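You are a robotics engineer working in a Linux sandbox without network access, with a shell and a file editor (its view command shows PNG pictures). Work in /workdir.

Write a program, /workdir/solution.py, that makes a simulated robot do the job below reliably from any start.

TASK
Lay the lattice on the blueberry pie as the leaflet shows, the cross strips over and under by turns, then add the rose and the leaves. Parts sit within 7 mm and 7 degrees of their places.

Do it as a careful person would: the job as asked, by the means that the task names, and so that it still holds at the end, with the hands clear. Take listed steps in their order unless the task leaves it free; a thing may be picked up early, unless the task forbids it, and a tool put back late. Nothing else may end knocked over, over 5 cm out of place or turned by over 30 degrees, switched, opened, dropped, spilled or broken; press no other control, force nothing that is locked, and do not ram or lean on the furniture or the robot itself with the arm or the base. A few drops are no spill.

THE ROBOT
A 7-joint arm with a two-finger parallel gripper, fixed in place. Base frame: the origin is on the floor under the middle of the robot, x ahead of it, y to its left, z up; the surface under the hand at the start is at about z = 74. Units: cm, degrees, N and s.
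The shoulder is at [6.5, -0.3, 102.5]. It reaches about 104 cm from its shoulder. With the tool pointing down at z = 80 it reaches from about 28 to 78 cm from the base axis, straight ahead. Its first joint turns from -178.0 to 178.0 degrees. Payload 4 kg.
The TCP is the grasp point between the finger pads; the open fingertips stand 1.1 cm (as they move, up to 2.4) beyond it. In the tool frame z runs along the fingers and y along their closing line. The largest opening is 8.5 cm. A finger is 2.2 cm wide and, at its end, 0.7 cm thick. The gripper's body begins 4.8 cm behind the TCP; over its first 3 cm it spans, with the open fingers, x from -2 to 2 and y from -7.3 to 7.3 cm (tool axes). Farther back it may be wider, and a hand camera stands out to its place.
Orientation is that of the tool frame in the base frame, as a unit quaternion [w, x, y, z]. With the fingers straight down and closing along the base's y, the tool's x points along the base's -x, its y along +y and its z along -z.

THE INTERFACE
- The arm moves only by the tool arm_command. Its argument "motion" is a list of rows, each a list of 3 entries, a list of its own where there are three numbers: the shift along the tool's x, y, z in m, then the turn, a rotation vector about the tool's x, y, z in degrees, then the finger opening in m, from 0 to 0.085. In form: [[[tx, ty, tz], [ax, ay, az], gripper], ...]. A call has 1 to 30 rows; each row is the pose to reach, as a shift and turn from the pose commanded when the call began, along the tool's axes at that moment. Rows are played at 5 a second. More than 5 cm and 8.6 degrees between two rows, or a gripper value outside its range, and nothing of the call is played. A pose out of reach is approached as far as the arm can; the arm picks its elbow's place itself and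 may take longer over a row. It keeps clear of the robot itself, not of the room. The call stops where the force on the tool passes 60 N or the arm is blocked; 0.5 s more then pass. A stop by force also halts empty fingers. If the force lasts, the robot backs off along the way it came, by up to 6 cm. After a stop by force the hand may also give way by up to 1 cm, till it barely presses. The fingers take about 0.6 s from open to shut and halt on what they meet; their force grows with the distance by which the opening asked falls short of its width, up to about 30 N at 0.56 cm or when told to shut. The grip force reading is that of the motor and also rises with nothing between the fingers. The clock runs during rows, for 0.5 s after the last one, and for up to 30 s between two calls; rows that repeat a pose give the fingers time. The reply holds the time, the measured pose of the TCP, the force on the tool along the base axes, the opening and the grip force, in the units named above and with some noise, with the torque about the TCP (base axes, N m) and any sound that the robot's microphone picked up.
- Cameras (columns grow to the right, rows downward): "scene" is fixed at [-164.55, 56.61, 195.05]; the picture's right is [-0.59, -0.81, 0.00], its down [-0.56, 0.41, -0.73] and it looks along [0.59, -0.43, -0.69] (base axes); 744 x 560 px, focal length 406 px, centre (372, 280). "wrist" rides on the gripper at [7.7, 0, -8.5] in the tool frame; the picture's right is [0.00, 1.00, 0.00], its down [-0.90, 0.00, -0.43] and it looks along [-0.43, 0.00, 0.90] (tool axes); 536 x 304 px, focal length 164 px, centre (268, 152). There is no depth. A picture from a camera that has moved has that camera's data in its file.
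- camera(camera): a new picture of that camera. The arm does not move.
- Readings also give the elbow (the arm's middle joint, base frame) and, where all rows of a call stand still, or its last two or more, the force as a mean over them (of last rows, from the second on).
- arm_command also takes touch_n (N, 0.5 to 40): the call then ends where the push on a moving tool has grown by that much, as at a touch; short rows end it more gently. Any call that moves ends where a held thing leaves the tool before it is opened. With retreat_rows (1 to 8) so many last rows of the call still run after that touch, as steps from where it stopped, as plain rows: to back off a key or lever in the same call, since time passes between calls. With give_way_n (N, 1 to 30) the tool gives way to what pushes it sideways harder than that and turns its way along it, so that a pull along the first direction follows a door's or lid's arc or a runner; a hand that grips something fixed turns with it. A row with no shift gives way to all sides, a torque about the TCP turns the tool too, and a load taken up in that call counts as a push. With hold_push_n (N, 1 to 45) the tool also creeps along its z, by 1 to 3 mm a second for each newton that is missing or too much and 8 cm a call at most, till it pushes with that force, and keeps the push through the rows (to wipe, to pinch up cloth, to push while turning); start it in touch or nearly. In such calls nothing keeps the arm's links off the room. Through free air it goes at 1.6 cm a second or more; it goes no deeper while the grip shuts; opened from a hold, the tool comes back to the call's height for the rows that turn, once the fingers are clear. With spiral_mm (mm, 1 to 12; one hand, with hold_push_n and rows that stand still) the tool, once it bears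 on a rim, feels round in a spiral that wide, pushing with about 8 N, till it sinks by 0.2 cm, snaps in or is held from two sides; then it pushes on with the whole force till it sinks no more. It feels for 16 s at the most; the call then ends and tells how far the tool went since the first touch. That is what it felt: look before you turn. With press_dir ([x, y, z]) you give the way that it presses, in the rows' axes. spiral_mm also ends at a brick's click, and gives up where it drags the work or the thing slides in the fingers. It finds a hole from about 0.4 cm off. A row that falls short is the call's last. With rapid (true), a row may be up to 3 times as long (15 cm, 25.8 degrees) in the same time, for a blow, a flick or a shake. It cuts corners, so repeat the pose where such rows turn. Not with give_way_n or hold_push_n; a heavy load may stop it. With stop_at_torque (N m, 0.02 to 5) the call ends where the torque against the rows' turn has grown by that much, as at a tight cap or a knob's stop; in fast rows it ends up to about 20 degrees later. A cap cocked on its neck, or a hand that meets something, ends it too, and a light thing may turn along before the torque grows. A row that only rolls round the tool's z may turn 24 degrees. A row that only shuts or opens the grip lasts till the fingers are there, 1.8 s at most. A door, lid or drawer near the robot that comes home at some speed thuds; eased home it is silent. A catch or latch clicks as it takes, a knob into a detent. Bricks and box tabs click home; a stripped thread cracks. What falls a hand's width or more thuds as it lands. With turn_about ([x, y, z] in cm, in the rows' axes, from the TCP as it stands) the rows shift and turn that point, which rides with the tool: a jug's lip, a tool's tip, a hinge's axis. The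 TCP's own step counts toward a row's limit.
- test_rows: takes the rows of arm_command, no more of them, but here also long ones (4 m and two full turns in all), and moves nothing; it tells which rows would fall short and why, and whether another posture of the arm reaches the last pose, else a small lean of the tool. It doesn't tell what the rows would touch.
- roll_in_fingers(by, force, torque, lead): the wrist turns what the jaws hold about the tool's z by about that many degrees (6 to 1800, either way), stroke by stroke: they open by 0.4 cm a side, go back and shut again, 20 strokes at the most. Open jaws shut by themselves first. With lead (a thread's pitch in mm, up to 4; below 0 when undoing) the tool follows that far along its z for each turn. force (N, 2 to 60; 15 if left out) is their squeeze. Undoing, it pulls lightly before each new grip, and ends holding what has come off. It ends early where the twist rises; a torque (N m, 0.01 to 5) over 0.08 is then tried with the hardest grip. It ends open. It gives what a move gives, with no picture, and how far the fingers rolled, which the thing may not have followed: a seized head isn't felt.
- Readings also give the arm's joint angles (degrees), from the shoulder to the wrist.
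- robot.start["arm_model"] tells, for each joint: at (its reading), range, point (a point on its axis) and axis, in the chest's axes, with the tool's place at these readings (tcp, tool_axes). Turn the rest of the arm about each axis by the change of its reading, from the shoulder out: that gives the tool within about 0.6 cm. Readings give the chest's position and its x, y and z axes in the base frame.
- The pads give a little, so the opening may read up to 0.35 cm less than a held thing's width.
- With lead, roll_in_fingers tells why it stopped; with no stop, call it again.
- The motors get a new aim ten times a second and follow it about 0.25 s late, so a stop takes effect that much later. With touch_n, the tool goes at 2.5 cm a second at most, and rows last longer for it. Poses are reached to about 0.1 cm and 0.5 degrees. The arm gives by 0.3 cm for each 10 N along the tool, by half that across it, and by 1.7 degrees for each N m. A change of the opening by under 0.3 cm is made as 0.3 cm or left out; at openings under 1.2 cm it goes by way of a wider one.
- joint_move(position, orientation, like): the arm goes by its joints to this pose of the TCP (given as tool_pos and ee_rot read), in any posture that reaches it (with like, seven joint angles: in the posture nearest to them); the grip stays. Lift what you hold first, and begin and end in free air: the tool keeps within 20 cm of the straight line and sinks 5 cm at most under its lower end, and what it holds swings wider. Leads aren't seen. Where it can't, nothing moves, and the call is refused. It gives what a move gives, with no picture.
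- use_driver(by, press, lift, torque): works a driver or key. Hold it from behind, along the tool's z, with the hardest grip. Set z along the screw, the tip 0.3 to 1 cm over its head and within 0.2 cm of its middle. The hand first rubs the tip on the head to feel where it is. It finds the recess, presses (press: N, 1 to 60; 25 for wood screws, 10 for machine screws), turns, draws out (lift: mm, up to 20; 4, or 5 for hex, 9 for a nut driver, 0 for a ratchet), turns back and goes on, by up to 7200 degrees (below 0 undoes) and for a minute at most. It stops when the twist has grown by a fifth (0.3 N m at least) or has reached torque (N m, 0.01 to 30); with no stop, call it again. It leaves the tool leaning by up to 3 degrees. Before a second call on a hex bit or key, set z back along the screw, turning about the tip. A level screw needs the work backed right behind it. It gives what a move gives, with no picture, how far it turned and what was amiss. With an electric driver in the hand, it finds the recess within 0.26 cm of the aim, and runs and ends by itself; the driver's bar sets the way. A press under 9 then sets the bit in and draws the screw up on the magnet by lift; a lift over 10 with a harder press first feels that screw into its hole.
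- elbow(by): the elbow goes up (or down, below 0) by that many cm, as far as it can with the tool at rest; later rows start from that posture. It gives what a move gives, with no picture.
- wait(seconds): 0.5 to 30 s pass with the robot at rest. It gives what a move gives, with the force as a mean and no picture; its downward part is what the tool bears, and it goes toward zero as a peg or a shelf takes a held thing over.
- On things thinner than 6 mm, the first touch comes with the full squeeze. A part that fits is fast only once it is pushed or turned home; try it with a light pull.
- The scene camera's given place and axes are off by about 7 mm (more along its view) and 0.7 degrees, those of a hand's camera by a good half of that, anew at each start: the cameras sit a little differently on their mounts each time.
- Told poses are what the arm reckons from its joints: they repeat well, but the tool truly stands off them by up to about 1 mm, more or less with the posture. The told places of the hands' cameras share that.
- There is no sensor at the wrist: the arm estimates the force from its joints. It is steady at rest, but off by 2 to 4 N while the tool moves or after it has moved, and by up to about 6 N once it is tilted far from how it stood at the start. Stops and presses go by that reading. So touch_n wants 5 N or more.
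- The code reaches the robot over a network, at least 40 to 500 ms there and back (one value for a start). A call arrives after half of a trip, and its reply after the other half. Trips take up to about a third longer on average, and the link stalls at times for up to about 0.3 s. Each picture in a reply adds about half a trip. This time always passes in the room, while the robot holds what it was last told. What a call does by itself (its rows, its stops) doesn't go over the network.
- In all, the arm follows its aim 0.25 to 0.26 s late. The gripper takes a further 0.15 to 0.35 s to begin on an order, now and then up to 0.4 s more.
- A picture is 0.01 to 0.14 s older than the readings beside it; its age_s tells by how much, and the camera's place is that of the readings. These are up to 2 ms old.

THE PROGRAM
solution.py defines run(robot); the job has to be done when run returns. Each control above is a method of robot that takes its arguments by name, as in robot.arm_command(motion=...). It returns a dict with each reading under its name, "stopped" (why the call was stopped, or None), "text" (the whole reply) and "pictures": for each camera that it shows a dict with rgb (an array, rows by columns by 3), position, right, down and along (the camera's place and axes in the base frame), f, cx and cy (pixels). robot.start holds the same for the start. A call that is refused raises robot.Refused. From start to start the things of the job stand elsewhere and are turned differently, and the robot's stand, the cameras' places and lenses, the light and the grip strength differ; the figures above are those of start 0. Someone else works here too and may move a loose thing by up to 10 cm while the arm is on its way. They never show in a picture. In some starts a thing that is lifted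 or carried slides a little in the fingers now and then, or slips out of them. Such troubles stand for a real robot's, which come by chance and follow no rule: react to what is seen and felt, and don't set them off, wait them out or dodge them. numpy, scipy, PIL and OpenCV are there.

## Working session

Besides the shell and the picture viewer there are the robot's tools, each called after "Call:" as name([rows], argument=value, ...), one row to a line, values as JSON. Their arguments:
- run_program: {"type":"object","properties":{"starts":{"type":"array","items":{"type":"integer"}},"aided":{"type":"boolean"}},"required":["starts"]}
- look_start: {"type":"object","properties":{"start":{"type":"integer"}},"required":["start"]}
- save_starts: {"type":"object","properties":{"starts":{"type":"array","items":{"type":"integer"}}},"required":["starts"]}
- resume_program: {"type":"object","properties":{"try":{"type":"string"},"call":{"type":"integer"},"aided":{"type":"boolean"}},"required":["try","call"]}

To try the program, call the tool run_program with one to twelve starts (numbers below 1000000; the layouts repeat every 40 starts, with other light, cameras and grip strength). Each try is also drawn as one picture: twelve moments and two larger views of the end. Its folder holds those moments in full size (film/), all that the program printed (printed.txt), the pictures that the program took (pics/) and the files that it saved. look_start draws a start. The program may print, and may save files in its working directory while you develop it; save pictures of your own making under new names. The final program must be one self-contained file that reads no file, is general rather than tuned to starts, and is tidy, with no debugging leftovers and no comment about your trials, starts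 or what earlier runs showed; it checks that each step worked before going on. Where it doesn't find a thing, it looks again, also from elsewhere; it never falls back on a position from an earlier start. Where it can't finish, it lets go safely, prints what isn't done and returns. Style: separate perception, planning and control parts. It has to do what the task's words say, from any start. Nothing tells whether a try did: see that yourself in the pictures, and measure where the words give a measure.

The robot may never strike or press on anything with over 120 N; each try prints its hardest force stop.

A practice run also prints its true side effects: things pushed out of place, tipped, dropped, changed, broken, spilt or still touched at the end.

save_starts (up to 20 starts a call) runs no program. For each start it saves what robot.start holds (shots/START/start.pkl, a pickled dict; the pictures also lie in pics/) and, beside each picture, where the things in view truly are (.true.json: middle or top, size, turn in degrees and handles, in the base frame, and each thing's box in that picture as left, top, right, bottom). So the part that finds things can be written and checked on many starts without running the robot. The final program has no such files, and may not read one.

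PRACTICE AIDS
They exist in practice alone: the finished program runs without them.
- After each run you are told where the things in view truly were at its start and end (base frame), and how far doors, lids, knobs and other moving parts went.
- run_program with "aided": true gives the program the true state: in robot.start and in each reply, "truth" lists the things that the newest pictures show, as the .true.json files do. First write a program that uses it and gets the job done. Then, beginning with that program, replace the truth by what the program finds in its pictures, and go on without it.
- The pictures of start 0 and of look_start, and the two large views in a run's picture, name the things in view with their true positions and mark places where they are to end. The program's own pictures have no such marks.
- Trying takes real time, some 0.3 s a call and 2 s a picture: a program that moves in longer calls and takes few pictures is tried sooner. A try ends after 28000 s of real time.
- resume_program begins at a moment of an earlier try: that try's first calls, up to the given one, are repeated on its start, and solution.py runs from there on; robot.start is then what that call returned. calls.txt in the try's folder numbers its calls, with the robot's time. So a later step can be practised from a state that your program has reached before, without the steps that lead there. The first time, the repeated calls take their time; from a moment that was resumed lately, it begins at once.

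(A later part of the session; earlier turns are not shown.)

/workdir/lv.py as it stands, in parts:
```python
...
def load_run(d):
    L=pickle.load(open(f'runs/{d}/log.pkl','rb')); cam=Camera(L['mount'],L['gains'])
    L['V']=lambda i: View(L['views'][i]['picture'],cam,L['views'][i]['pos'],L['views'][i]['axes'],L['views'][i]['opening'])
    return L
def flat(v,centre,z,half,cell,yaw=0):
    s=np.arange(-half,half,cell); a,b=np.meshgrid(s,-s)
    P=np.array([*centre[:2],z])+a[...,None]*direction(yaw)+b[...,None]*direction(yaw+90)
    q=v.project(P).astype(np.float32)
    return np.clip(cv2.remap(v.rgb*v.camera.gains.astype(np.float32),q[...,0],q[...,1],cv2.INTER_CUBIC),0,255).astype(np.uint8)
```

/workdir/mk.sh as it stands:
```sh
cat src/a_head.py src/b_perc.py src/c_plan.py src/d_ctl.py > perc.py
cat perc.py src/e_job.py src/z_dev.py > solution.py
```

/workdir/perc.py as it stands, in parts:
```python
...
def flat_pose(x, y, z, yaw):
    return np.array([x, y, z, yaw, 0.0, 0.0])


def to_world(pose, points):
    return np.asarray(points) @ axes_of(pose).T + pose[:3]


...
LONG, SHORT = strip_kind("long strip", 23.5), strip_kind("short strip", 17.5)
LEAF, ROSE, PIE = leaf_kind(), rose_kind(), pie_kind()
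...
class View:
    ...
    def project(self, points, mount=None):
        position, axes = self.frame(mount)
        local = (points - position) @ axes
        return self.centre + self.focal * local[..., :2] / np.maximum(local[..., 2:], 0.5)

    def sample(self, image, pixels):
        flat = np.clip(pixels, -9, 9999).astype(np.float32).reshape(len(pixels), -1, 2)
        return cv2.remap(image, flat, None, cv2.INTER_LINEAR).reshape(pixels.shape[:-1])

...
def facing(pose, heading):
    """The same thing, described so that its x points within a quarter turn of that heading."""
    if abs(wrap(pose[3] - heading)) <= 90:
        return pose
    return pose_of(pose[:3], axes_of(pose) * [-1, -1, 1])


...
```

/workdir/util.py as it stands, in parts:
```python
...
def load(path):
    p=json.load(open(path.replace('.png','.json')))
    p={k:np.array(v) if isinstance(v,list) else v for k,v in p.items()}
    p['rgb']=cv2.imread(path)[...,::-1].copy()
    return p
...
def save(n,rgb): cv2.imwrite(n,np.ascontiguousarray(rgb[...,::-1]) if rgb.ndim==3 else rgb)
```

```bash
cd /workdir && cat src/c_plan.py && cat src/d_ctl.py && cat src/e_base.py && cat src/z_dev.py
```

```text
# ======================================================================================
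# Planning
# ======================================================================================

@dataclass(frozen=True, eq=False)
class Place:
    """Where a part belongs, in the pie's axes; layer counts the strips that lie under it."""
    name: str
    kind: Kind
    x: float
    y: float
    yaw: float
    layer: int

    def pose(self, pie):
        middle = to_world(pie, [self.x, self.y, 0.5 * self.layer + self.kind.height])
        return flat_pose(*middle, pie[3] + self.yaw)


def leaflet_places():
    """The leaflet's steps 2 to 6: the cross strips lie over three strips and under the two between them."""
    pitch = 4.4
    places = [Place("bottom strip", SHORT if i else LONG, i * pitch, 0, 90, 0) for i in (0, -2, 2)]
    places += [Place("cross strip", SHORT if abs(i) == 2 else LONG, 0, i * pitch, 0, 1) for i in (0, -1, 1, -2, 2)]
    places += [Place("top strip", LONG, i * pitch, 0, 90, 2) for i in (-1, 1)]
    places += [Place("rose", ROSE, 0, 0, 0, 2)]
    places += [Place("leaf", LEAF, i * pitch, j * pitch, np.degrees(np.arctan2(j, i)), 3)
               for j in (0, -1.5, 1.5) for i in (-1, 1)]
    return places


@dataclass(frozen=True, eq=False)
class Hand:
    """A pose of the tool: the camera looks toward heading, and tilt swings the fingers that way."""
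    position: np.ndarray
    heading: float
    tilt: float = 0.0

    @property
    def axes(self):
        return Rotation.from_euler("ZY", [self.heading, 180 - self.tilt], degrees=True).as_matrix()

    @property
    def twist(self):
        """Turn of the wrist from the middle of its range, where the camera looks back at the robot."""
        return wrap(self.heading - azimuth(self.position) - 180)

    @property
    def stretch(self):
        """Distance from the shoulder to the wrist."""
        return np.linalg.norm(self.position - 31.0 * self.axes[:, 2] - SHOULDER)

    def in_reach(self):
        return 26.0 < self.stretch < 72.0 and abs(self.twist) < 140

    def shifted(self, by):
        return Hand(self.position + by, self.heading, self.tilt)

    def at_height(self, z):
        return self.shifted((z - self.position[2]) * UP)

    def pose_in_hand(self, pose):
        return pose_of((pose[:3] - self.position) @ self.axes, self.axes.T @ axes_of(pose))

    def pose_in_world(self, pose):
        return pose_of(self.axes @ pose[:3] + self.position, self.axes @ axes_of(pose))


def facing(pose, heading):
    """The same thing, described so that its x points within a quarter turn of that heading."""
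    if abs(wrap(pose[3] - heading)) <= 90:
        return pose
    return pose_of(pose[:3], axes_of(pose) * [-1, -1, 1])


TIP_CLEARANCE = 0.08   # the fingertips stay this far above a part's underside, off whatever bears it
HOVER = 8.5            # height over the grasp from which the camera sees the whole part
GRIP_OFFSET = {LONG: 1.6}  # gripping this far toward the camera brings a long strip's end into view


def grasp_options(kind, pose):
    """Ways to pinch a part across its width, as (cost, hand); far parts need a leaning hand."""
    skews = (0,) if kind.is_strip else (0, -8, 8, -15, 15)
    yaws = azimuth(pose) + np.arange(0, 360, 15) if kind.is_round else (pose[3], pose[3] + 180)
    for yaw in yaws:
        part = flat_pose(*pose[:3], yaw) if kind.is_round else facing(pose, yaw)
        for skew in (0,) if kind.is_round else skews:
            for lean in range(0, -46, -3):
                slant, depth = np.radians(-lean), kind.height - TIP_CLEARANCE
                touch = 0.75 * min(depth, 1.0)
                corner = (min(touch / max(np.tan(slant), 1e-6), 2.2 * np.cos(slant)) - touch * np.tan(slant)) / 2
                hand = Hand(np.zeros(3), part[3] + skew, lean - part[4])
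                low_corner = to_world(part, [corner - GRIP_OFFSET.get(kind, 0.0), 0, -min(depth, 1.1)])
                hand = hand.shifted(low_corner - hand.axes @ [-1.1, 0, fingertip_reach(kind.width)])
                if hand.in_reach() and hand.shifted(HOVER * UP).in_reach():
                    yield -lean + 1.2 * abs(skew) + 0.05 * abs(hand.twist), hand
                    break


def laying_hand(kind, held, target):
    """The hand that brings a part, held at that pose in the tool's axes, onto its target; or None."""
    length = axes_of(held)[:, 0]
    tilt = np.degrees(np.arctan2(-length[2], -length[0]))
    askew = Hand(np.zeros(3), 0, -tilt).pose_in_world(held)[3]
    yaws = azimuth(target) + np.arange(0, 360, 15) if kind.is_round else (target[3], target[3] + 180)
    hands = [Hand(np.zeros(3), yaw - askew, -tilt) for yaw in yaws]
    hands = [hand.shifted(target[:3] - hand.axes @ held[:3]) for hand in hands]
    hands = [hand for hand in hands if hand.in_reach() and hand.shifted(HOVER * UP).in_reach()]
    return min(hands, key=lambda hand: abs(hand.twist), default=None)


def plan_grasp(kind, pose, target):
    """The easiest grasp from which the part can also be laid on its target, or None."""
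    for _, hand in sorted(grasp_options(kind, pose), key=lambda option: option[0]):
        if laying_hand(kind, held_pose(kind, pose, hand), target) is not None:
            return hand
    return None


def held_pose(kind, pose, hand):
    """Pose of a part in the tool's axes once that hand has taken it."""
    return hand.pose_in_hand(flat_pose(*pose[:3], hand.heading) if kind.is_round else facing(pose, hand.heading))


def viewpoint(point, heading, height, tilt=0.0):
    """A hand at that height from which the point is in view, drawn in till it is within reach."""
    hand = Hand(np.array([point[0], point[1], height]), heading, tilt)
    inward = -direction(azimuth(point))
    for _ in range(40):
        if hand.stretch >= 70:
            hand = hand.shifted(inward)
        elif np.linalg.norm((hand.position - SHOULDER)[:2]) < 28:
            hand = hand.shifted(-inward)
    return hand


# ======================================================================================
# Control
# ======================================================================================

class Trouble(Exception):
    """The job cannot go on."""


class Arm:
    """Moves the hand through absolute poses and takes pictures."""

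    def __init__(self, robot):
        self.robot, self.camera, self.opening = robot, Camera(), 8.5
        self._read(robot.start, trust=1.0)

    def _read(self, reply, trust):
        """Take in a reply. Rows count from the commanded pose, which is kept in step with the readings."""
        w, x, y, z = reply["ee_rot"]
        position, rotation = np.array(reply["tool_pos"], float), Rotation.from_quat([x, y, z, w])
        if trust == 1.0:
            self._aim, self._turn = position, rotation
        else:
            self._aim = self._aim + trust * (position - self._aim)
            self._turn = Rotation.from_rotvec(trust * (rotation * self._turn.inv()).as_rotvec()) * self._turn
        self.axes = rotation.as_matrix()
        self.hand = Hand(position, np.degrees(np.arctan2(-self.axes[0, 1], self.axes[1, 1])),
                         np.degrees(np.arctan2(-self.axes[2, 0], -self.axes[2, 2])))
        self.width, self.squeeze = reply["gripper_width"], reply["grasp_force"]

    def unwind(self, hand):
        """Go to a pose in free air with the elbow up and the wrist in the middle of its range."""
        x, y, z, w = Rotation.from_matrix(hand.axes).as_quat()
        self._read(self.robot.joint_move(position=hand.position.tolist(), orientation=[w, x, y, z],
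                                         like=[azimuth(hand.position), 25, 0, 90, 0, 65, hand.twist]), trust=1.0)

    def move(self, *goals, opening=None, step=4.0, **options):
        """Pass through the goals in straight lines; tells whether the last one was reached."""
        self.opening = self.opening if opening is None else opening
        path, here = [], self.hand
        for goal in goals:
            turn = goal.twist - here.twist + wrap(azimuth(goal.position) - azimuth(here.position))
            shift, lean = goal.position - here.position, goal.tilt - here.tilt
            count = int(max(np.linalg.norm(shift) / step, np.hypot(turn, lean) / 7.5)) + 1
            path += [Hand(here.position + k * shift, here.heading + k * turn, here.tilt + k * lean)
                     for k in np.arange(1, count + 1) / count]
            here = goal
        path.append(path[-1])
        for first in range(0, len(path), 22):
            if not self._play(path[first:first + 22], options):
                return False
        return np.linalg.norm(self.hand.position - here.position) < 0.5

    def _play(self, path, options):
        back = self._turn.inv()
        rows = [[(back.apply(hand.position - self._aim) / 100).tolist(),
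                 (back * Rotation.from_matrix(hand.axes)).as_rotvec(degrees=True).tolist(),
                 self.opening / 100] for hand in path]
        reply = self.robot.arm_command(motion=rows, **options)
        self._aim, self._turn = path[-1].position, Rotation.from_matrix(path[-1].axes)
        self._read(reply, trust=1.0 if reply["stopped"] else 0.3)
        return not reply["stopped"]

    def travel(self, goal, height, opening=None):
        """Go to the goal, keeping the TCP at that height or above while it moves sideways."""
        up = [self.hand.at_height(height)] if self.hand.position[2] < height - 0.3 else []
        over = [goal.at_height(height)] if goal.position[2] < height - 0.3 else []
        return self.move(*up, *over, goal, opening=opening)

    def lower(self, goal):
        """Come down onto the goal slowly, stopping at a touch."""
        gap = self.hand.position[2] - goal.position[2]
        near = goal.shifted(1.5 * UP)
        if (gap > 3 or np.linalg.norm((self.hand.position - goal.position)[:2]) > 0.3) and not self.move(near, step=3.0):
            return False
        return self.move(goal, step=0.5, touch_n=7)

    def grip(self, opening):
        self.opening = opening
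        self._read(self.robot.arm_command(motion=[[[0, 0, 0], [0, 0, 0], opening / 100]]), trust=0.0)

    def holds(self):
        return self.width > self.opening + 0.08 or self.squeeze > 1.2

    def view_of(self, picture):
        return View(picture, self.camera, self.hand.position, self.axes, self.width)

    def look(self):
        return self.view_of(self.robot.camera(camera="wrist")["pictures"]["wrist"])


SQ={LONG:2.12,SHORT:2.12,LEAF:2.32,ROSE:2.92}
def run(robot):
    arm=Arm(robot); cam=arm.camera
    v=arm.view_of(robot.start['pictures']['wrist']); balance_colours(cam,v)
    pie=spot_pie(v); pie[3]=azimuth(pie)+90+wrap(pie[3]-azimuth(pie)-90,180)
    L=pie[3]-90
    arm.unwind(viewpoint(pie[:3]-2*direction(L),L+180,103)); V=[arm.look()]
    balance_colours(cam,V[0])
    for h,z,t in ((L+90,90,-12),(L+180,88,0),(L+270,90,-12)):
        arm.move(viewpoint(pie,h,z,t)); V.append(arm.look())
    p=spot_pie(V[0]); pie=facing(p,pie[3])
    parts=[(k,q) for k,q in spot_parts(V[0],(LONG,SHORT),75.5,pie,52) if np.linalg.norm((q-pie)[:2])>16]
    fits=[fit_pose([V[0]],k,q,level_spread(k)) for k,q in parts]
    print([(f.kind.name,round(f.support(),2)) for f in fits])
    things=[(PIE,pie)]+[(f.kind,f.pose) for f in fits if f.support()>.4]
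    poses=calibrate(cam,V,things); pie=poses[0]; print('mount',cam.mount.round(2),'pie',pie.round(2))
    parts=[[k,q] for (k,_),q in zip(things[1:],poses[1:])]
    for k,q in spot_parts(V[0],(LEAF,),75.3,pie,52):
        l=to_local(pie,q[:3]); print('blob',l.round(1))
        if abs(l[0])>15 and abs(l[0])<47 and -20<l[1]<0: parts.append([LEAF,q+[0,0,.2,0,0,0]])
        elif abs(l[0])<18 and l[1]>10: parts.append([ROSE,q+[0,0,.1,0,0,0]])
    for place in leaflet_places():
        k=place.kind; target=place.pose(pie)
        c=[p for p in parts if p[0] is k]
        if not c: print('no',k.name); continue
        part=min(c,key=lambda p:np.linalg.norm((p[1]-target)[:2])) if k is not LEAF else max(c,key=lambda p:np.linalg.norm((p[1]-SHOULDER.tolist()[:1]*6)[:2]*[1,1]+[0,6]))
        parts=[p for p in parts if p is not part]; pose=part[1]
        for _ in range(3):
            g=plan_grasp(k,pose,target)
            arm.travel(g.shifted(HOVER*UP),86,opening=k.width+1.6); v=arm.look()
            f=fit_pose([v],k,pose,level_spread(k)); note('hover',k,f)
            if f.support()>.6: pose=f.pose; break
            c=spot_parts(v,(k,),pose[2],pose,12); print('   respot',c)
            if c: pose=c[0][1]
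        g=plan_grasp(k,pose,target); print('==',place.name,k.name,'tilt',round(g.tilt),'twist',round(g.twist),'stretch',round(g.stretch,1))
        ok=arm.lower(g); arm.grip(SQ[k]); print('   grip',ok,(arm.hand.position-g.position).round(2),arm.opening,arm.width,arm.squeeze)
        held=held_pose(k,pose,arm.hand); h=laying_hand(k,held,target)
        arm.move(arm.hand.at_height(h.position[2]+2.5)); v=arm.look(); note('lift',k,None,arm.hand.pose_in_world(held))
        arm.move(h.shifted(2.5*UP-2.5*direction(h.heading)*k.is_strip)); v=arm.look(); note('over',k,None,arm.hand.pose_in_world(held))
        print('   hold',arm.width,arm.squeeze)
        f=fit_pose([v],PIE,pie,level_spread(PIE,turn=1)); print('   pie',(f.pose-pie)[[0,1,3]].round(2),round(f.support([0]),2),f.in_sight[0])
        ok=arm.lower(h.shifted(0.1*UP)); arm.grip(k.width+0.9)
        arm.move(arm.hand.shifted(3*UP),viewpoint(pie,h.heading,92,-5)); v=arm.look()
        f=fit_pose([v],k,target,level_spread(k)); note('after',k,f,target)
        f=fit_pose([v],PIE,pie,level_spread(PIE)); print('   pie',ok,(f.pose-pie)[[0,1,3]].round(2),round(f.support([0]),2))
        if f.support([0])<.5:
            p=spot_pie(v); pie=fit_pose([v],PIE,facing(p,pie[3]),level_spread(PIE)).pose; print('PIE MOVED',pie)


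# ---- practice harness ----
import pickle, time, traceback
_LOG = dict(truth=None, views=[], events=[])
def note(tag, kind, fit=None, expect=None):
    pose = fit.pose if fit is not None else expect
    s = f'   {tag} #{len(_LOG["views"])-1} {kind.name}'
    if fit is not None:
        s += f' fit {fit.pose.round(2).tolist()} sup {fit.agreeing.tolist()}/{fit.in_sight.tolist()}'
    T = [t for t in _LOG['truth'] or [] if kind.name.split()[0] in t['name'] and 'leaflet' not in t['name']]
    if T:
        t = min(T, key=lambda t: np.linalg.norm(np.array(t['centre']) - pose[:3]))
        c = np.array(t['centre']) + [0, 0, kind.height / 2]
        c[2] = sum(t['foot_top_z']) / 2 + kind.height / 2
        for nm, p in (('fit', fit.pose if fit is not None else None), ('exp', expect)):
            if p is not None:
                s += f' | true-{nm} {to_local(p, c).round(2).tolist()} {0 if kind.is_round else wrap(t["yaw"] - p[3], 180):.1f}'
        s += f' tilt {t["tilt"]}'
    print(s)
    _LOG['events'].append((tag, len(_LOG['views']) - 1, kind.name, None if fit is None else fit.pose, expect))
class _Spy:
    def __init__(s, r): s.r = r; s.start = r.start; s.Refused = r.Refused; s.n = 0
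    def __getattr__(s, name):
        def call(**kw):
            r = getattr(s.r, name)(**kw); s.n += 1
            if 'truth' in r: _LOG['truth'] = r['truth']
            if r.get('stopped'): print('   STOP call', s.n, r['stopped'][:70], r.get('tool_pos'))
            extra = [k for k in r if 'sound' in k or 'heard' in k]
            if extra: print('   SOUND', [r[k] for k in extra])
            if 'joint angles' in r: _LOG.setdefault('joints', []).append(r['joint angles']); _LOG['t'] = r['time_s']
            _LOG['n'] = s.n
            return r
        return call
_view_of = Arm.view_of
def _spy_view(self, picture):
    v = _view_of(self, picture)
    _LOG['views'].append(dict(picture=picture, pos=v.tool_position, axes=v.tool_axes, opening=v.opening, truth=_LOG['truth'], call=_LOG.get('n', 0)))
    _LOG['camera'] = self.camera
    return v
Arm.view_of = _spy_view
_run = run
def run(robot):
    t0 = time.process_time()
    import contextlib
    with open('log.txt', 'w') as f, contextlib.redirect_stdout(f):
        try:
            _run(_Spy(robot))
        except Exception:
            print(traceback.format_exc())
    J = np.array(_LOG.get('joints', [[0] * 7]))
    print('joints', J.min(0), J.max(0), 'time', _LOG.get('t'), 'cpu', round(time.process_time() - t0), 'pics', len(_LOG['views']))
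    cam = _LOG.pop('camera'); _LOG['mount'], _LOG['gains'] = cam.mount, cam.gains
    pickle.dump(_LOG, open('log.pkl', 'wb'))
```

```bash
cd /workdir && cat util.py t2.py lv.py ana.py; ls runs 2>/dev/null | head -80; nproc; free -g
```

```text
import pickle,json,cv2,numpy as np
def start(i): return pickle.load(open(f'shots/{i}/start.pkl','rb'))
def ray(p,u,v):
    d=np.array(p['along'])+np.array(p['right'])*(u-p['cx'])/p['f']+np.array(p['down'])*(v-p['cy'])/p['f']
    return np.array(p['position']),d
def hit(p,u,v,z):
    o,d=ray(p,u,v); return o+d*(z-o[2])/d[2]
def proj(p,X):
    d=np.asarray(X,float)-p['position']
    z=d@p['along']
    return np.stack([p['cx']+p['f']*(d@p['right'])/z,p['cy']+p['f']*(d@p['down'])/z],-1)
def tri(rays):
    A=np.zeros((3,3));b=np.zeros(3)
    for o,d in rays:
        d=d/np.linalg.norm(d);M=np.eye(3)-np.outer(d,d);A+=M;b+=M@o
    return np.linalg.solve(A,b)
def load(path):
    p=json.load(open(path.replace('.png','.json')))
    p={k:np.array(v) if isinstance(v,list) else v for k,v in p.items()}
    p['rgb']=cv2.imread(path)[...,::-1].copy()
    return p
def warp(p,O,ex,ey,w,h,res,interp=cv2.INTER_CUBIC):
    u,v=np.meshgrid(np.arange(int(w/res))*res,np.arange(int(h/res))*res)
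    X=np.asarray(O,float)+u[...,None]*np.asarray(ex,float)+v[...,None]*np.asarray(ey,float)
    q=proj(p,X).astype(np.float32)-0.5
    return cv2.remap(p['rgb'],q[...,0],q[...,1],interp)
def save(n,rgb): cv2.imwrite(n,np.ascontiguousarray(rgb[...,::-1]) if rgb.ndim==3 else rgb)
import time,sys
from util import *
from perc import *
def sview(i,cam):
    s=start(i);q=s['ee_rot']
    return View(s['pictures']['wrist'],cam,np.array(s['tool_pos']),Rotation.from_quat([*q[1:],q[0]]).as_matrix(),s['gripper_width'])
def draw(v,items,k=1):
    im=np.clip(v.rgb*v.camera.gains,0,255); im[v.clear==0]=im[v.clear==0]*0.6+[60,0,0]
    im=cv2.resize(im.astype(np.uint8),None,fx=k,fy=k,interpolation=cv2.INTER_CUBIC)
    for kind,pose in items:
        col={'pie':(0,255,0),'long strip':(255,0,0),'short strip':(0,0,255),'leaf':(255,0,255),'rose':(0,255,255)}[kind.name]
        for r in kind.rims:
            cv2.polylines(im,[np.int32(np.clip((v.project(to_world(pose,r.points))+.5)*k-.5,-2000,4000)*16)],False,col,1,cv2.LINE_AA,4)
    return im
if __name__=='__main__':
  T=[]
  for i in range(20):
    cam=Camera(); v=sview(i,cam); balance_colours(cam,v); t=time.time()
    p=spot_pie(v); items=[]
    if p is not None:
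        f=fit_pose([v],PIE,p,level_spread(PIE)); items.append((PIE,f.pose))
        for k in (LONG,SHORT,LEAF,ROSE):
            items+=[(k,q) for q in spot_parts(v,k,75.4,p,50)]
        print(i,cam.gains.round(2),p[:4].round(1),f.pose[:4].round(1),round(f.support([0]),2),round(f.support(slice(1,7)),2),[sum(k is K for k,_ in items) for K in (LONG,SHORT,LEAF,ROSE)],round(time.time()-t,1))
    else: print(i,'none')
    T.append(draw(v,items))
  save('v/a.png',np.vstack([np.hstack([T[k] for k in r]) for r in ((0,3,8),(10,15,17))]))
import pickle,numpy as np,cv2
from perc import *
from util import save
def load_run(d):
    L=pickle.load(open(f'runs/{d}/log.pkl','rb')); cam=Camera(L['mount'],L['gains'])
    L['V']=lambda i: View(L['views'][i]['picture'],cam,L['views'][i]['pos'],L['views'][i]['axes'],L['views'][i]['opening'])
    return L
def flat(v,centre,z,half,cell,yaw=0):
    s=np.arange(-half,half,cell); a,b=np.meshgrid(s,-s)
    P=np.array([*centre[:2],z])+a[...,None]*direction(yaw)+b[...,None]*direction(yaw+90)
    q=v.project(P).astype(np.float32)
    return np.clip(cv2.remap(v.rgb*v.camera.gains.astype(np.float32),q[...,0],q[...,1],cv2.INTER_CUBIC),0,255).astype(np.uint8)
import sys,re
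import numpy as np
for d in sys.argv[1:]:
    print('###',d); rows=[]; bad=[]
    for l in open(d+'/log.txt'):
        l=l.strip()
        if l.startswith('=='): rows.append(l[3:].replace(' strip','').split(' twist')[0]); bad.append(False)
        elif not rows: continue
        elif l.startswith('grip'): rows[-1]+=' G'+' '.join(l.split()[-2:])
        elif l.startswith('hold'): rows[-1]+=' H'+' '.join(l.split()[-2:])
        elif l.startswith(('lift','over','after')):
            m=re.search(r'true-exp (\[.*?\]) (\S+) tilt (\S+)',l)
            if m:
                rows[-1]+=' '+l[0].upper()+l.split()[1]+m.group(1).replace(',','')+' '+m.group(2)+' t'+m.group(3)
                if np.abs(eval(m.group(1))).max()>.3 or abs(float(m.group(2)))>3 or float(m.group(3))>1: bad[-1]=True
        elif l.startswith(('STOP','SOUND','probe','PIE','respot')): rows[-1]+='\n     '+l[:120]; bad[-1]=True
    print('\n'.join(r for r,b in zip(rows,bad) if b))
002_start5
003_start5
004_start5
005_start5
006_start1
007_start0
007_start2
007_start3
007_start4
007_start6
007_start7
007_start8
007_start9
008_start2
008_start3
009_start2
009_start4
010_start2
010_start4
011_start1
011_start2
011_start4
012_start10
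012_start11
012_start12
012_start13
012_start14
012_start15
012_start17
012_start9
013_start10
013_start11
013_start14
2
               total        used        free      shared  buff/cache   available
Mem:               3           0           3           0           0           3
Swap:              0           0           0
```

```bash
cd /workdir && python3 -c "
import json,glob
for i in (0,5,11):
    f=glob.glob(f'shots/{i}/pics/*scene*.true.json')[0]
    T=json.load(open(f))
    print(type(T), T.keys() if isinstance(T,dict) else len(T))
    for t in (T if isinstance(T,list) else T['things']): print({k:v for k,v in t.items() if k!='box'})
    break
"; ls v | head -80; ls runs/012_start11 runs/012_start11/film
```

```text
<class 'dict'> dict_keys(['time_s', 'things'])
{'name': 'short frozen strip', 'centre': [58.1, 16.9, 75.2], 'size': [17.5, 2.2, 0.5], 'yaw': 41.0, 'tilt': 0, 'foot_top_z': [75.0, 75.5]}
{'name': 'long frozen strip', 'centre': [51.6, 24.4, 75.2], 'size': [23.5, 2.2, 0.5], 'yaw': 41.0, 'tilt': 0, 'foot_top_z': [75.0, 75.5]}
{'name': 'short frozen strip', 'centre': [54.9, 20.7, 75.2], 'size': [17.5, 2.2, 0.5], 'yaw': 41.0, 'tilt': 0, 'foot_top_z': [75.0, 75.5]}
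{'name': 'short frozen strip', 'centre': [-0.9, 71.9, 75.2], 'size': [17.5, 2.2, 0.5], 'yaw': 45.0, 'tilt': 0, 'foot_top_z': [75.0, 75.5]}
{'name': 'long frozen strip', 'centre': [48.3, 28.2, 75.2], 'size': [23.5, 2.2, 0.5], 'yaw': 41.0, 'tilt': 0, 'foot_top_z': [75.0, 75.5]}
{'name': 'long frozen strip', 'centre': [45.0, 31.9, 75.2], 'size': [23.5, 2.2, 0.5], 'yaw': 41.0, 'tilt': 0, 'foot_top_z': [75.0, 75.5]}
{'name': 'long frozen strip', 'centre': [6.2, 64.8, 75.2], 'size': [23.5, 2.2, 0.5], 'yaw': 45.0, 'tilt': 0, 'foot_top_z': [75.0, 75.5]}
{'name': 'short frozen strip', 'centre': [2.6, 68.4, 75.2], 'size': [17.5, 2.2, 0.5], 'yaw': 45.0, 'tilt': 0, 'foot_top_z': [75.0, 75.5]}
{'name': 'long frozen strip', 'centre': [9.7, 61.3, 75.2], 'size': [23.5, 2.2, 0.5], 'yaw': 45.0, 'tilt': 0, 'foot_top_z': [75.0, 75.5]}
{'name': 'long frozen strip', 'centre': [13.3, 57.8, 75.2], 'size': [23.5, 2.2, 0.5], 'yaw': 45.0, 'tilt': 0, 'foot_top_z': [75.0, 75.5]}
{'name': 'pastry leaf', 'centre': [12.7, 82.0, 75.2], 'size': [4.2, 2.4, 0.5], 'yaw': -45.0, 'tilt': 0, 'foot_top_z': [75.0, 75.5]}
{'name': 'pastry leaf', 'centre': [18.0, 76.8, 75.2], 'size': [4.2, 2.4, 0.5], 'yaw': -45.0, 'tilt': 0, 'foot_top_z': [75.0, 75.5]}
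{'name': 'pastry leaf', 'centre': [23.3, 71.6, 75.2], 'size': [4.2, 2.4, 0.5], 'yaw': -45.0, 'tilt': 0, 'foot_top_z': [75.0, 75.5]}
{'name': 'pastry leaf', 'centre': [59.3, 41.1, 75.2], 'size': [4.2, 2.4, 0.5], 'yaw': -49.0, 'tilt': 0, 'foot_top_z': [75.0, 75.5]}
{'name': 'pastry leaf', 'centre': [64.2, 35.5, 75.2], 'size': [4.2, 2.4, 0.5], 'yaw': -49.0, 'tilt': 0, 'foot_top_z': [75.0, 75.5]}
{'name': 'pastry leaf', 'centre': [69.1, 29.9, 75.2], 'size': [4.2, 2.4, 0.5], 'yaw': -49.0, 'tilt': 0, 'foot_top_z': [75.0, 75.5]}
a.png
b.png
c.png
s.png
s0.png
w0.png
w00.png
w1.png
runs/012_start11:
calls.txt
film
film.png
log.pkl
log.txt
pics
printed.txt
solution.py

runs/012_start11/film:
00_0s.png
01_33s.png
02_51s.png
03_74s.png
04_90s.png
05_106s.png
06_133s.png
07_159s.png
08_187s.png
09_236s.png
10_280s.png
11_318s.png
```

View /workdir/start0/pics/000_wrist.png

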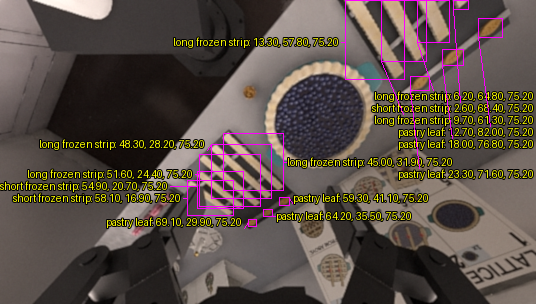

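```bash
cd /workdir && sh mk.sh && cat > t6.py <<'E'
from lv import *
import re
T=[]
for d in ('012_start9','012_start11','012_start15','012_start17'):
    L=load_run(d)
    s=open(f'runs/{d}/log.txt').read()
    pie=np.array([float(x) for x in re.search(r'pie \[(.*?)\]',s).group(1).split()])
    print(d,pie,len(L['views']))
    row=[]
    for i in (2,4):
        v=L['V'](i); row.append(cv2.resize(np.clip(v.rgb*v.camera.gains,0,255).astype(np.uint8),None,fx=1.3,fy=1.3))
    T.append(np.hstack(row))
save('v/a.png',np.vstack(T[:2]))
E
python3 t6.py; ls runs/002_start5/pics runs/003_start5/pics | head -60
```

```text
012_start9 [51.53 16.46 78.8  90.29  0.    0.  ] 73
012_start11 [46.54 11.51 78.8  89.81  0.    0.  ] 73
012_start15 [ 31.81  48.12  78.8  134.73   0.     0.  ] 73
012_start17 [ 35.39  44.54  78.8  135.06   0.     0.  ] 73
runs/002_start5/pics:
000_scene.json
000_scene.png
000_wrist.json
000_wrist.png

runs/003_start5/pics:
000_scene.json
000_scene.png
000_wrist.json
000_wrist.png
003_wrist.json
003_wrist.png
006_wrist.json
006_wrist.png
008_wrist.json
008_wrist.png
010_wrist.json
010_wrist.png
013_wrist.json
013_wrist.png
015_wrist.json
015_wrist.png
017_wrist.json
017_wrist.png
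020_wrist.json
020_wrist.png
022_wrist.json
022_wrist.png
```

View /workdir/v/a.png

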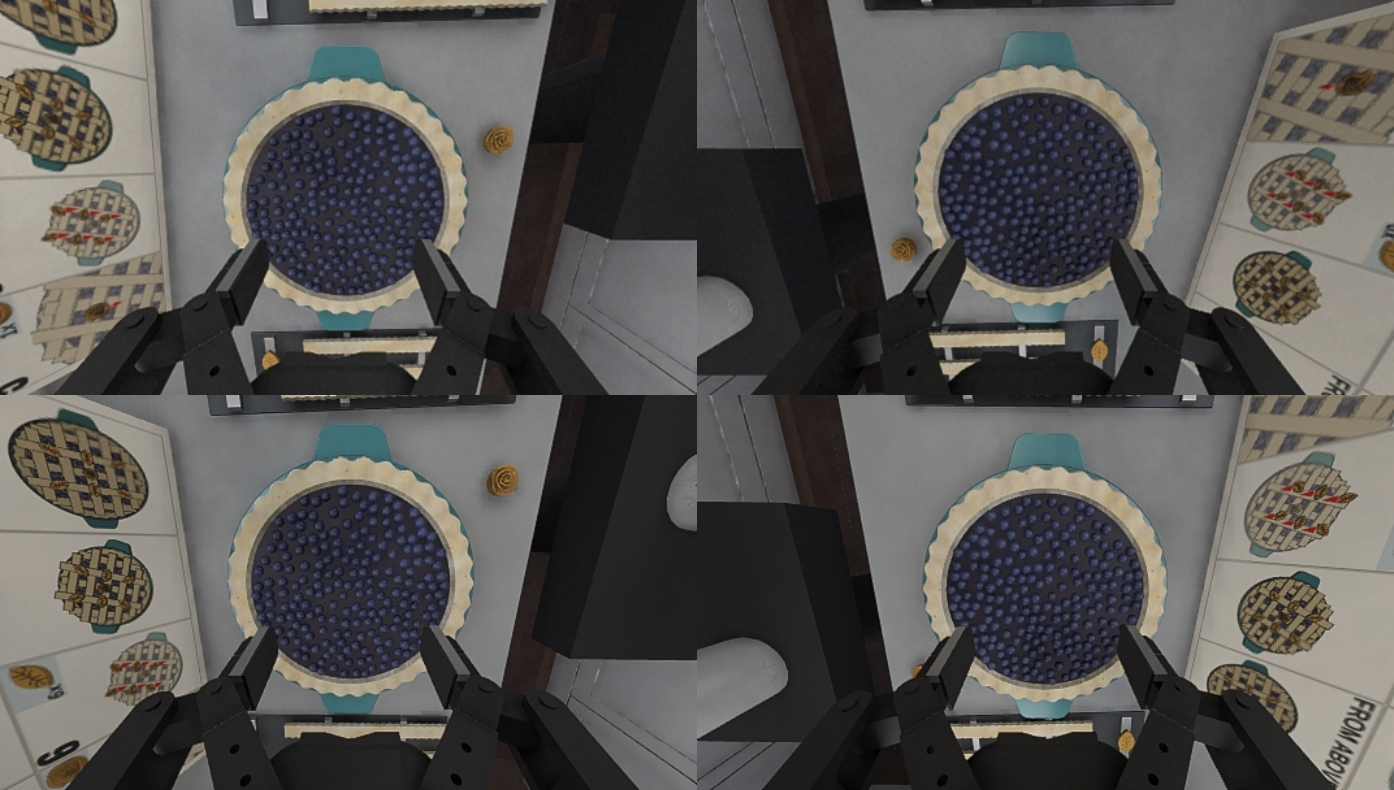

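```bash
cd /workdir && tail -30 runs/003_start5/solution.py; for f in runs/003_start5/pics/0*wrist.json; do python3 -c "
import json,sys
p=json.load(open('$f')); print('$f'[-14:],[round(x,1) for x in p['position']],[round(x,2) for x in p['along']])"; done; tail -30 runs/004_start5/solution.py; grep -h "pie" runs/005_start5/printed.txt | head -3
```

```text
        s.last=r
        if 'tool_pos' in r:
            s.p=np.array(r['tool_pos'],float); q=r['ee_rot']; s.R=Rot.from_quat([q[1],q[2],q[3],q[0]])
        return r
    def go(s,p,R=None,g=None,step=4.0,**kw):
        R=s.R if R is None else R
        if g is not None: s.g=g
        p=np.array(p,float)
        while True:
            d=s.R.inv().apply(p-s.p); a=np.degrees((s.R.inv()*R).as_rotvec())
            n=max(1,int(np.ceil(max(np.linalg.norm(d)/step,np.linalg.norm(a)/8))))
            rows=[[list(d*k/n/100),list(a*k/n),s.g/100] for k in range(1,min(n,30)+1)]
            r=s.take(s.r.arm_command(motion=rows,**kw))
            if n<=30 or r['stopped']: return r
    def pic(s):
        return s.r.camera(camera='wrist')['pictures']['wrist']
def run(robot):
    a=Arm(robot)
    r=a.go([45,10,104],down(0)); print(r['text'],r.keys(),list(r['pictures']))
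    n=np.array([-0.88,0,0.47]); up=np.array([0.47,0,0.88]); B=np.array([69,0,75.5])
    R=down(0,40)
    pics=[]
    def at(y,h,d):
        cam=B+up*h+n*d+[0,y,0]
        r=a.go(cam-R.apply([7.7,0,-8.5]),R); print(r['text'])
        pics.append(r['pictures'].get('wrist') or a.pic())
    at(10,20,28)
    for y in (24,15,5,-4): at(y,23,17)
    for y in (-4,5,15,24): at(y,12,17)
    pickle.dump(pics,open('pics.pkl','wb'))
000_wrist.json [40.9, 10.2, 112.9] [0.43, 0.0, -0.9]
003_wrist.json [53.9, 10.1, 106.0] [0.91, -0.0, -0.42]
006_wrist.json [65.0, 24.1, 103.6] [0.91, -0.01, -0.42]
008_wrist.json [64.9, 14.9, 103.5] [0.91, 0.01, -0.41]
010_wrist.json [65.0, 5.0, 103.6] [0.91, -0.01, -0.41]
013_wrist.json [65.0, -3.8, 103.5] [0.91, -0.0, -0.41]
015_wrist.json [59.8, -4.1, 93.8] [0.91, -0.0, -0.42]
017_wrist.json [59.7, 5.0, 93.8] [0.91, 0.0, -0.42]
020_wrist.json [59.7, 15.0, 93.8] [0.91, -0.0, -0.41]
022_wrist.json [59.8, 24.0, 94.0] [0.91, 0.0, -0.41]
            n=max(1,int(np.ceil(max(np.linalg.norm(d)/step,np.linalg.norm(a)/8))))
            rows=[[list(d*k/n/100),list(a*k/n),s.g/100] for k in range(1,min(n,30)+1)]
            r=s.take(s.r.arm_command(motion=rows,**kw))
            if n<=30 or r['stopped']: return r
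    def pic(s):
        return s.r.camera(camera='wrist')['pictures']['wrist']
def run(robot):
    a=Arm(robot)
    TL=np.array([90.3,29.45,100.35]); ex=np.array([-0.0788,-0.9969,0.0]); ey=np.array([-0.4985,0.039,-0.866]); n=np.cross(ey,ex)
    R=down(-4.5,60)
    pics=[]
    truth={}
    def shot():
        r=robot.camera(camera='wrist'); pics.append(r['pictures']['wrist'])
        for t in r['truth']: truth[t['name']]=t
    def at(u,v,d):
        cam=TL+ex*u+ey*v+n*d
        r=a.go(cam-R.apply([7.7,0,-8.5]),R); r=a.go(cam-R.apply([7.7,0,-8.5]),R);print(r['stopped'],r['tool_pos'],r['ft_force'])
        shot()
    a.go([62,15,104],down(0,30))
    at(16,11,20)
    for u in (16,26,36): at(u,11,11.8)
    for du,dv in ((0,0),(.3,.2),(-.4,.5),(0.5,-0.5),(-1,-1),(1,1)): at(36+du,23+dv,11.5)
    for u in (26,16,6): at(u,23,11.8)
    at(20,20,20)
    a.go([55,11,100],down(0,30))
    for p,R in (([55,11.5,90],down(0,-15)),([44,11.5,86],down(0,25)),([38,5,80],down(0,0)),([50,-20,88],down(0,-15)),([63,-21,80],down(0,0)),([47,-11,81],down(0,0)),([42,-21,81],down(0,25)),([45,-8,83],down(-90,25))):
        a.go([a.p[0],a.p[1],max(a.p[2],90)]); a.go([p[0],p[1],max(p[2],90)],R); r=a.go(p,R); print(r['stopped'],r['tool_pos'],r['joint angles']); shot()
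    for t in truth.values(): print(t)
    pickle.dump(pics,open('pics.pkl','wb'))
```

```bash
cd /workdir && cat runs/012_start10/log.txt | cut -c1-200 | head -60; cat runs/012_start11/calls.txt | head -20
```

```text
[('short strip', np.float64(1.0)), ('long strip', np.float64(0.96)), ('long strip', np.float64(1.0)), ('short strip', np.float64(1.0)), ('long strip', np.float64(1.0)), ('long strip', np.float64(1.0))
mount [ 0.36  0.18 -0.3   0.06  0.17 -0.09] pie [56.51  6.43 78.8  90.14  0.    0.  ]
blob [ 21.6 -12.9  -3.5]
blob [ 29.  -13.1  -3.5]
blob [ 36.4 -13.3  -3.5]
blob [-30.2 -11.7  -3.5]
blob [-37.6 -12.3  -3.5]
blob [-22.8 -11.1  -3.5]
blob [-10.4  18.8  -3.5]
   hover #5 long strip fit [52.44, 25.96, 75.5, 178.35, 0.0, 0.0] sup [85, 85, 10, 10]/[85, 85, 10, 10] | true-fit [-0.06, -0.04, 0.0] -0.3 tilt 0
== bottom strip long strip tilt 0 twist -30 stretch 54.9
   grip True [0.02 0.03 0.08] 2.12 2.13 1.6
   lift #6 long strip | true-exp [0.02, -0.04, -0.04] -0.3 tilt 0
   over #7 long strip | true-exp [0.0, -0.11, -0.05] -0.2 tilt 0
   hold 2.13 0.8
   pie [0.04 0.   0.17] 0.95 145
   after #8 long strip fit [56.4, 6.45, 79.3, 180.29, 0.0, 0.0] sup [78, 78, 6, 7]/[85, 85, 10, 10] | true-fit [-0.1, -0.05, 0.0] -0.3 | true-exp [0.0, -0.07, 0.0] -0.1 tilt 0
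   pie True [ 0.01  0.01 -0.07] 0.95
   hover #9 short strip fit [51.76, -29.99, 75.5, 4.09, 0.0, 0.0] sup [63, 63, 10, 10]/[63, 63, 10, 10] | true-fit [0.05, 0.09, 0.0] -0.1 tilt 0
== bottom strip short strip tilt 0 twist 37 stretch 55.0
   grip True [-0.03 -0.03  0.04] 2.12 2.16 1.0
   lift #10 short strip | true-exp [-0.11, -0.03, 0.0] -0.1 tilt 0
   over #11 short strip | true-exp [-0.07, 0.02, -0.14] -0.4 tilt 1
   hold 2.13 1.1
   pie [-0.02 -0.03  0.28] 0.81 158
   STOP call 33 stopped in row 5: the force on the tool changed by as much as was aske [56.54, -2.36, 81.55]
   after #12 short strip fit [56.54, -2.38, 79.3, 180.84, 0.0, 0.0] sup [0, 31, 0, 0]/[0, 61, 0, 10] | true-fit [-2.46, -0.04, 0.0] -0.8 | true-exp [-2.47, -0.06, 0.0] -0.1 tilt 0
   pie False [ 0.   -0.01 -0.05] 0.9
   hover #13 short strip fit [52.88, 40.97, 75.5, 178.37, 0.0, 0.0] sup [63, 63, 10, 10]/[63, 63, 10, 10] | true-fit [-0.02, -0.03, 0.0] -0.4 tilt 0
== bottom strip short strip tilt 0 twist -43 stretch 62.5
   grip True [-0.01 -0.02 -0.01] 2.12 2.16 0.2
   lift #14 short strip | true-exp [0.0, -0.02, -0.04] -0.4 tilt 0
   over #15 short strip | true-exp [-0.02, -0.04, -0.15] -0.3 tilt 0
   hold 2.13 1.1
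   pie [ 0.06  0.01 -0.18] 0.65 159
   after #16 short strip fit [56.57, 15.13, 79.3, 180.04, 0.0, 0.0] sup [40, 0, 0, 6]/[62, 0, 0, 10] | true-fit [-0.03, -0.07, 0.0] -0.0 | true-exp [-0.12, 0.03, 0.0] -0.1 tilt 0
   pie True [-0.03  0.01 -0.04] 0.86
   hover #17 long strip fit [50.77, -15.01, 75.5, 4.1, 0.0, 0.0] sup [85, 85, 10, 10]/[85, 85, 10, 10] | true-fit [0.04, 0.11, 0.0] -0.1 tilt 0
== cross strip long strip tilt 0 twist 22 stretch 49.1
   grip True [-0.04 -0.01 -0.02] 2.12 2.13 0.4
   lift #18 long strip | true-exp [-0.05, -0.05, -0.01] -0.1 tilt 0
   over #19 long strip | true-exp [-0.01, -0.0, -0.13] -0.4 tilt 0
   hold 2.16 1.4
   pie [-0.01  0.04 -0.04] 0.91 147
   after #20 long strip fit [56.47, 7.1, 79.8, 89.76, 0.0, 0.0] sup [60, 55, 10, 0]/[85, 85, 10, 10] | true-fit [-0.6, -0.03, 0.0] 0.2 | true-exp [0.07, 0.0, 0.0] -0.1 tilt 0
   pie True [ 0.   -0.01  0.01] 0.95
   hover #21 long strip fit [52.6, 30.96, 75.5, 178.39, 0.0, 0.0] sup [85, 85, 10, 10]/[85, 85, 10, 10] | true-fit [0.01, -0.04, 0.0] -0.4 tilt 0
== cross strip long strip tilt 0 twist -34 stretch 57.6
   grip True [ 0.02 -0.01  0.03] 2.12 2.16 0.6
   lift #22 long strip | true-exp [0.01, -0.05, -0.05] -0.4 tilt 0
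   over #23 long strip | true-exp [2.49, -4.46, -2.46] -0.1 tilt 0
   hold 2.13 0.1
   pie [ 0.04  0.06 -0.02] 0.79 140
   after #24 long strip fit [59.65, 6.29, 79.8, 82.99, 0.0, 0.0] sup [3, 2, 9, 5]/[57, 85, 10, 10] | true-fit [-0.18, 3.15, 0.0] 7.0 | true-exp [0.07, 4.4, 0.0] -0.1 tilt 0
   pie True [-0.01 -0.   -0.01] 0.91
   hover #25 long strip fit [51.1, -20.01, 75.5, 4.06, 0.0, 0.0] sup [85, 85, 10, 10]/[85, 85, 10, 10] | true-fit [0.11, 0.1, 0.0] -0.1 tilt 0
== cross strip long strip tilt 0 twist 27 stretch 51.1
   grip True [0.02 0.03 0.  ] 2.12 2.16 0.2
   lift #26 long strip | true-exp [-0.03, -0.1, -0.07] -0.1 tilt 0
   over #27 long strip | true-exp [-0.13, -0.06, -2.03] -0.2 tilt 7
1 8.6 s joint_move
2 8.7 s camera
3 12.2 s arm_command
4 12.2 s camera
5 15.7 s arm_command
6 15.7 s camera
7 19.2 s arm_command
8 19.2 s camera
9 33.1 s arm_command
10 33.2 s camera
11 34.6 s arm_command
12 36.2 s arm_command
13 37.4 s arm_command
14 38.6 s arm_command
15 38.7 s camera
16 40.7 s arm_command
17 40.8 s camera
18 41.8 s arm_command
19 43.4 s arm_command
20 44.6 s arm_command
```

```bash
cd /workdir && cat > t7.py <<'E'
from lv import *
KS={k.name:k for k in (LONG,SHORT,LEAF,ROSE)}
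def truth_pose(L,i,kind,near):
    T=[t for t in L['views'][i]['truth'] or [] if kind.name.split()[0] in t['name'] and 'leaflet' not in t['name']]
    if not T: return None,None
    t=min(T,key=lambda t:np.linalg.norm(np.array(t['centre'])-near[:3]))
    z=sum(t['foot_top_z'])/2+kind.height/2
    return facing(flat_pose(*t['centre'][:2],z,t['yaw']),near[3]),t
if __name__=='__main__':
  rows=[]
  for d in ('012_start11','012_start15','007_start3','011_start2'):
    L=load_run(d); r1=[];r2=[]
    for tag,i,kn,fit,exp in L['events']:
        k=KS[kn]
        if tag=='after' and k.is_strip:
            v=L['V'](i); p,t=truth_pose(L,i,k,exp)
            p=facing(p,np.degrees(np.arctan2(-v.tool_axes[0,1],v.tool_axes[1,1])))
            r1.append(flat(v,to_world(p,[-k.length/2,0,0]),p[2],2.8,0.04,p[3]+90))
            r2.append(flat(v,to_world(p,[k.length/2,0,0]),p[2],2.8,0.04,p[3]-90))
    rows+= [np.hstack(r1[:10]),np.hstack(r2[:10])]
  save('v/a.png',np.vstack(rows))
E
python3 t7.py
```

```text
(no output)
```

View /workdir/v/a.png

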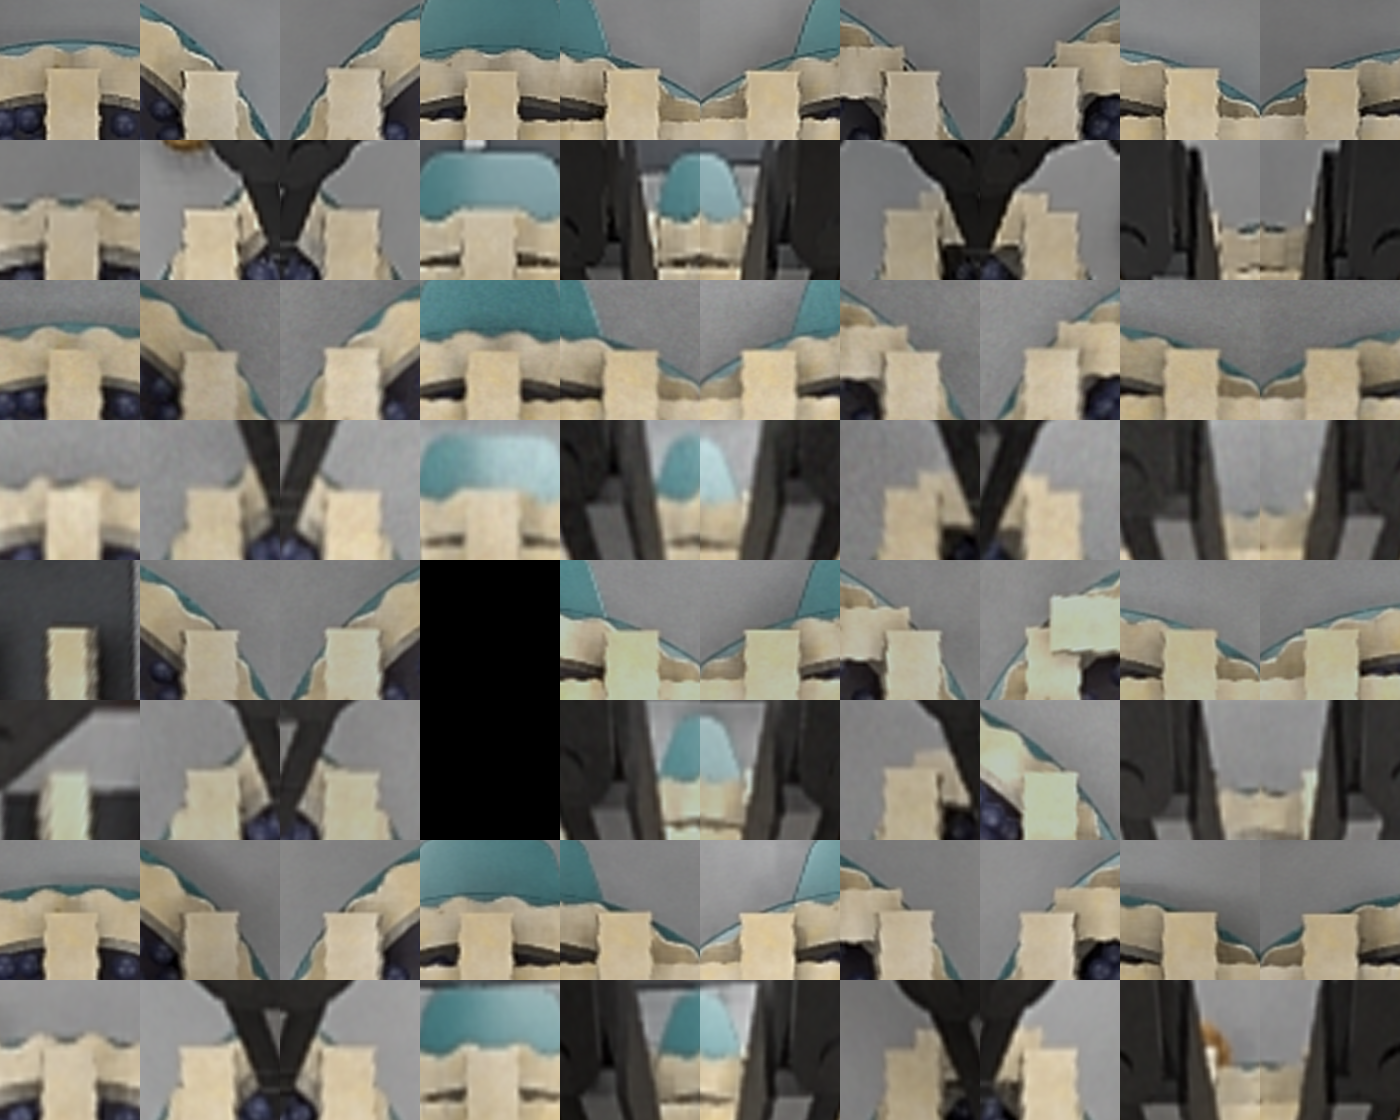

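```bash
cd /workdir && cat > t8.py <<'E'
from t7 import *
import glob,sys
def end_profiles(view,kind,pose,reach=3.5):
    s=np.arange(-reach-1,reach+0.01,0.04); out=[]
    for sign in (1,-1):
        P=np.stack(np.broadcast_arrays(sign*(kind.length/2+s[:,None]),np.linspace(-.8,.8,11),0.),-1)
        px=view.project(to_world(pose,P))
        clear=view.sample(view.clear,px).min(axis=1)>.99
        step=0
        light=np.log(view.sample(view.channels['light'],px)+10)
        d=gaussian_filter1d(light,2.0,axis=0,order=1,mode='nearest')/0.04
        w=gaussian_filter1d(view.sample(view.channels['glaze'],px),2.0,axis=0,order=1,mode='nearest')/0.04
        out.append((np.abs(d.mean(1)),np.maximum(-w.mean(1),0),clear))
    return s,out
if __name__=='__main__':
  import matplotlib; matplotlib.use('Agg'); import matplotlib.pyplot as plt
  fig,ax=plt.subplots(4,2,figsize=(16,11))
  for d in sorted(glob.glob('runs/01[12]_*')+glob.glob('runs/007*')):
    L=load_run(d[5:])
    for tag,i,kn,fit,exp in L['events']:
        k=KS[kn]
        if tag=='after' and k.is_strip:
            v=L['V'](i); p,t=truth_pose(L,i,k,exp)
            if p is None or np.linalg.norm(p[:3]-exp[:3])>.4: continue
            p=facing(p,np.degrees(np.arctan2(-v.tool_axes[0,1],v.tool_axes[1,1])))
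            s,o=end_profiles(v,k,p)
            for j,(a,b,c) in enumerate(o):
                ax[0,j].plot(s,np.where(c,a,np.nan),lw=.4); ax[1,j].plot(s,np.where(c,b,np.nan),lw=.4)
                m=(abs(s)<.25); n=(s<-.5)&c
                if c[m].all() and n.any(): ax[2,j].plot(a[m].max(),a[n].max(),'.'); ax[3,j].plot(a[m].max(),b[m].max(),'.')
  for j in (0,1): ax[0,j].set_ylim(0,1.5); ax[2,j].set_xlim(0,1.5); ax[2,j].set_ylim(0,.6); ax[3,j].set_xlim(0,1.5); ax[2,j].grid()
  plt.tight_layout(); plt.savefig('v/a.png',dpi=80)
E
python3 t8.py
```

```text
Traceback (most recent call last):
  File "/workdir/t8.py", line 16, in <module>
    import matplotlib; matplotlib.use('Agg'); import matplotlib.pyplot as plt
    ^^^^^^^^^^^^^^^^^
ModuleNotFoundError: No module named 'matplotlib'
```

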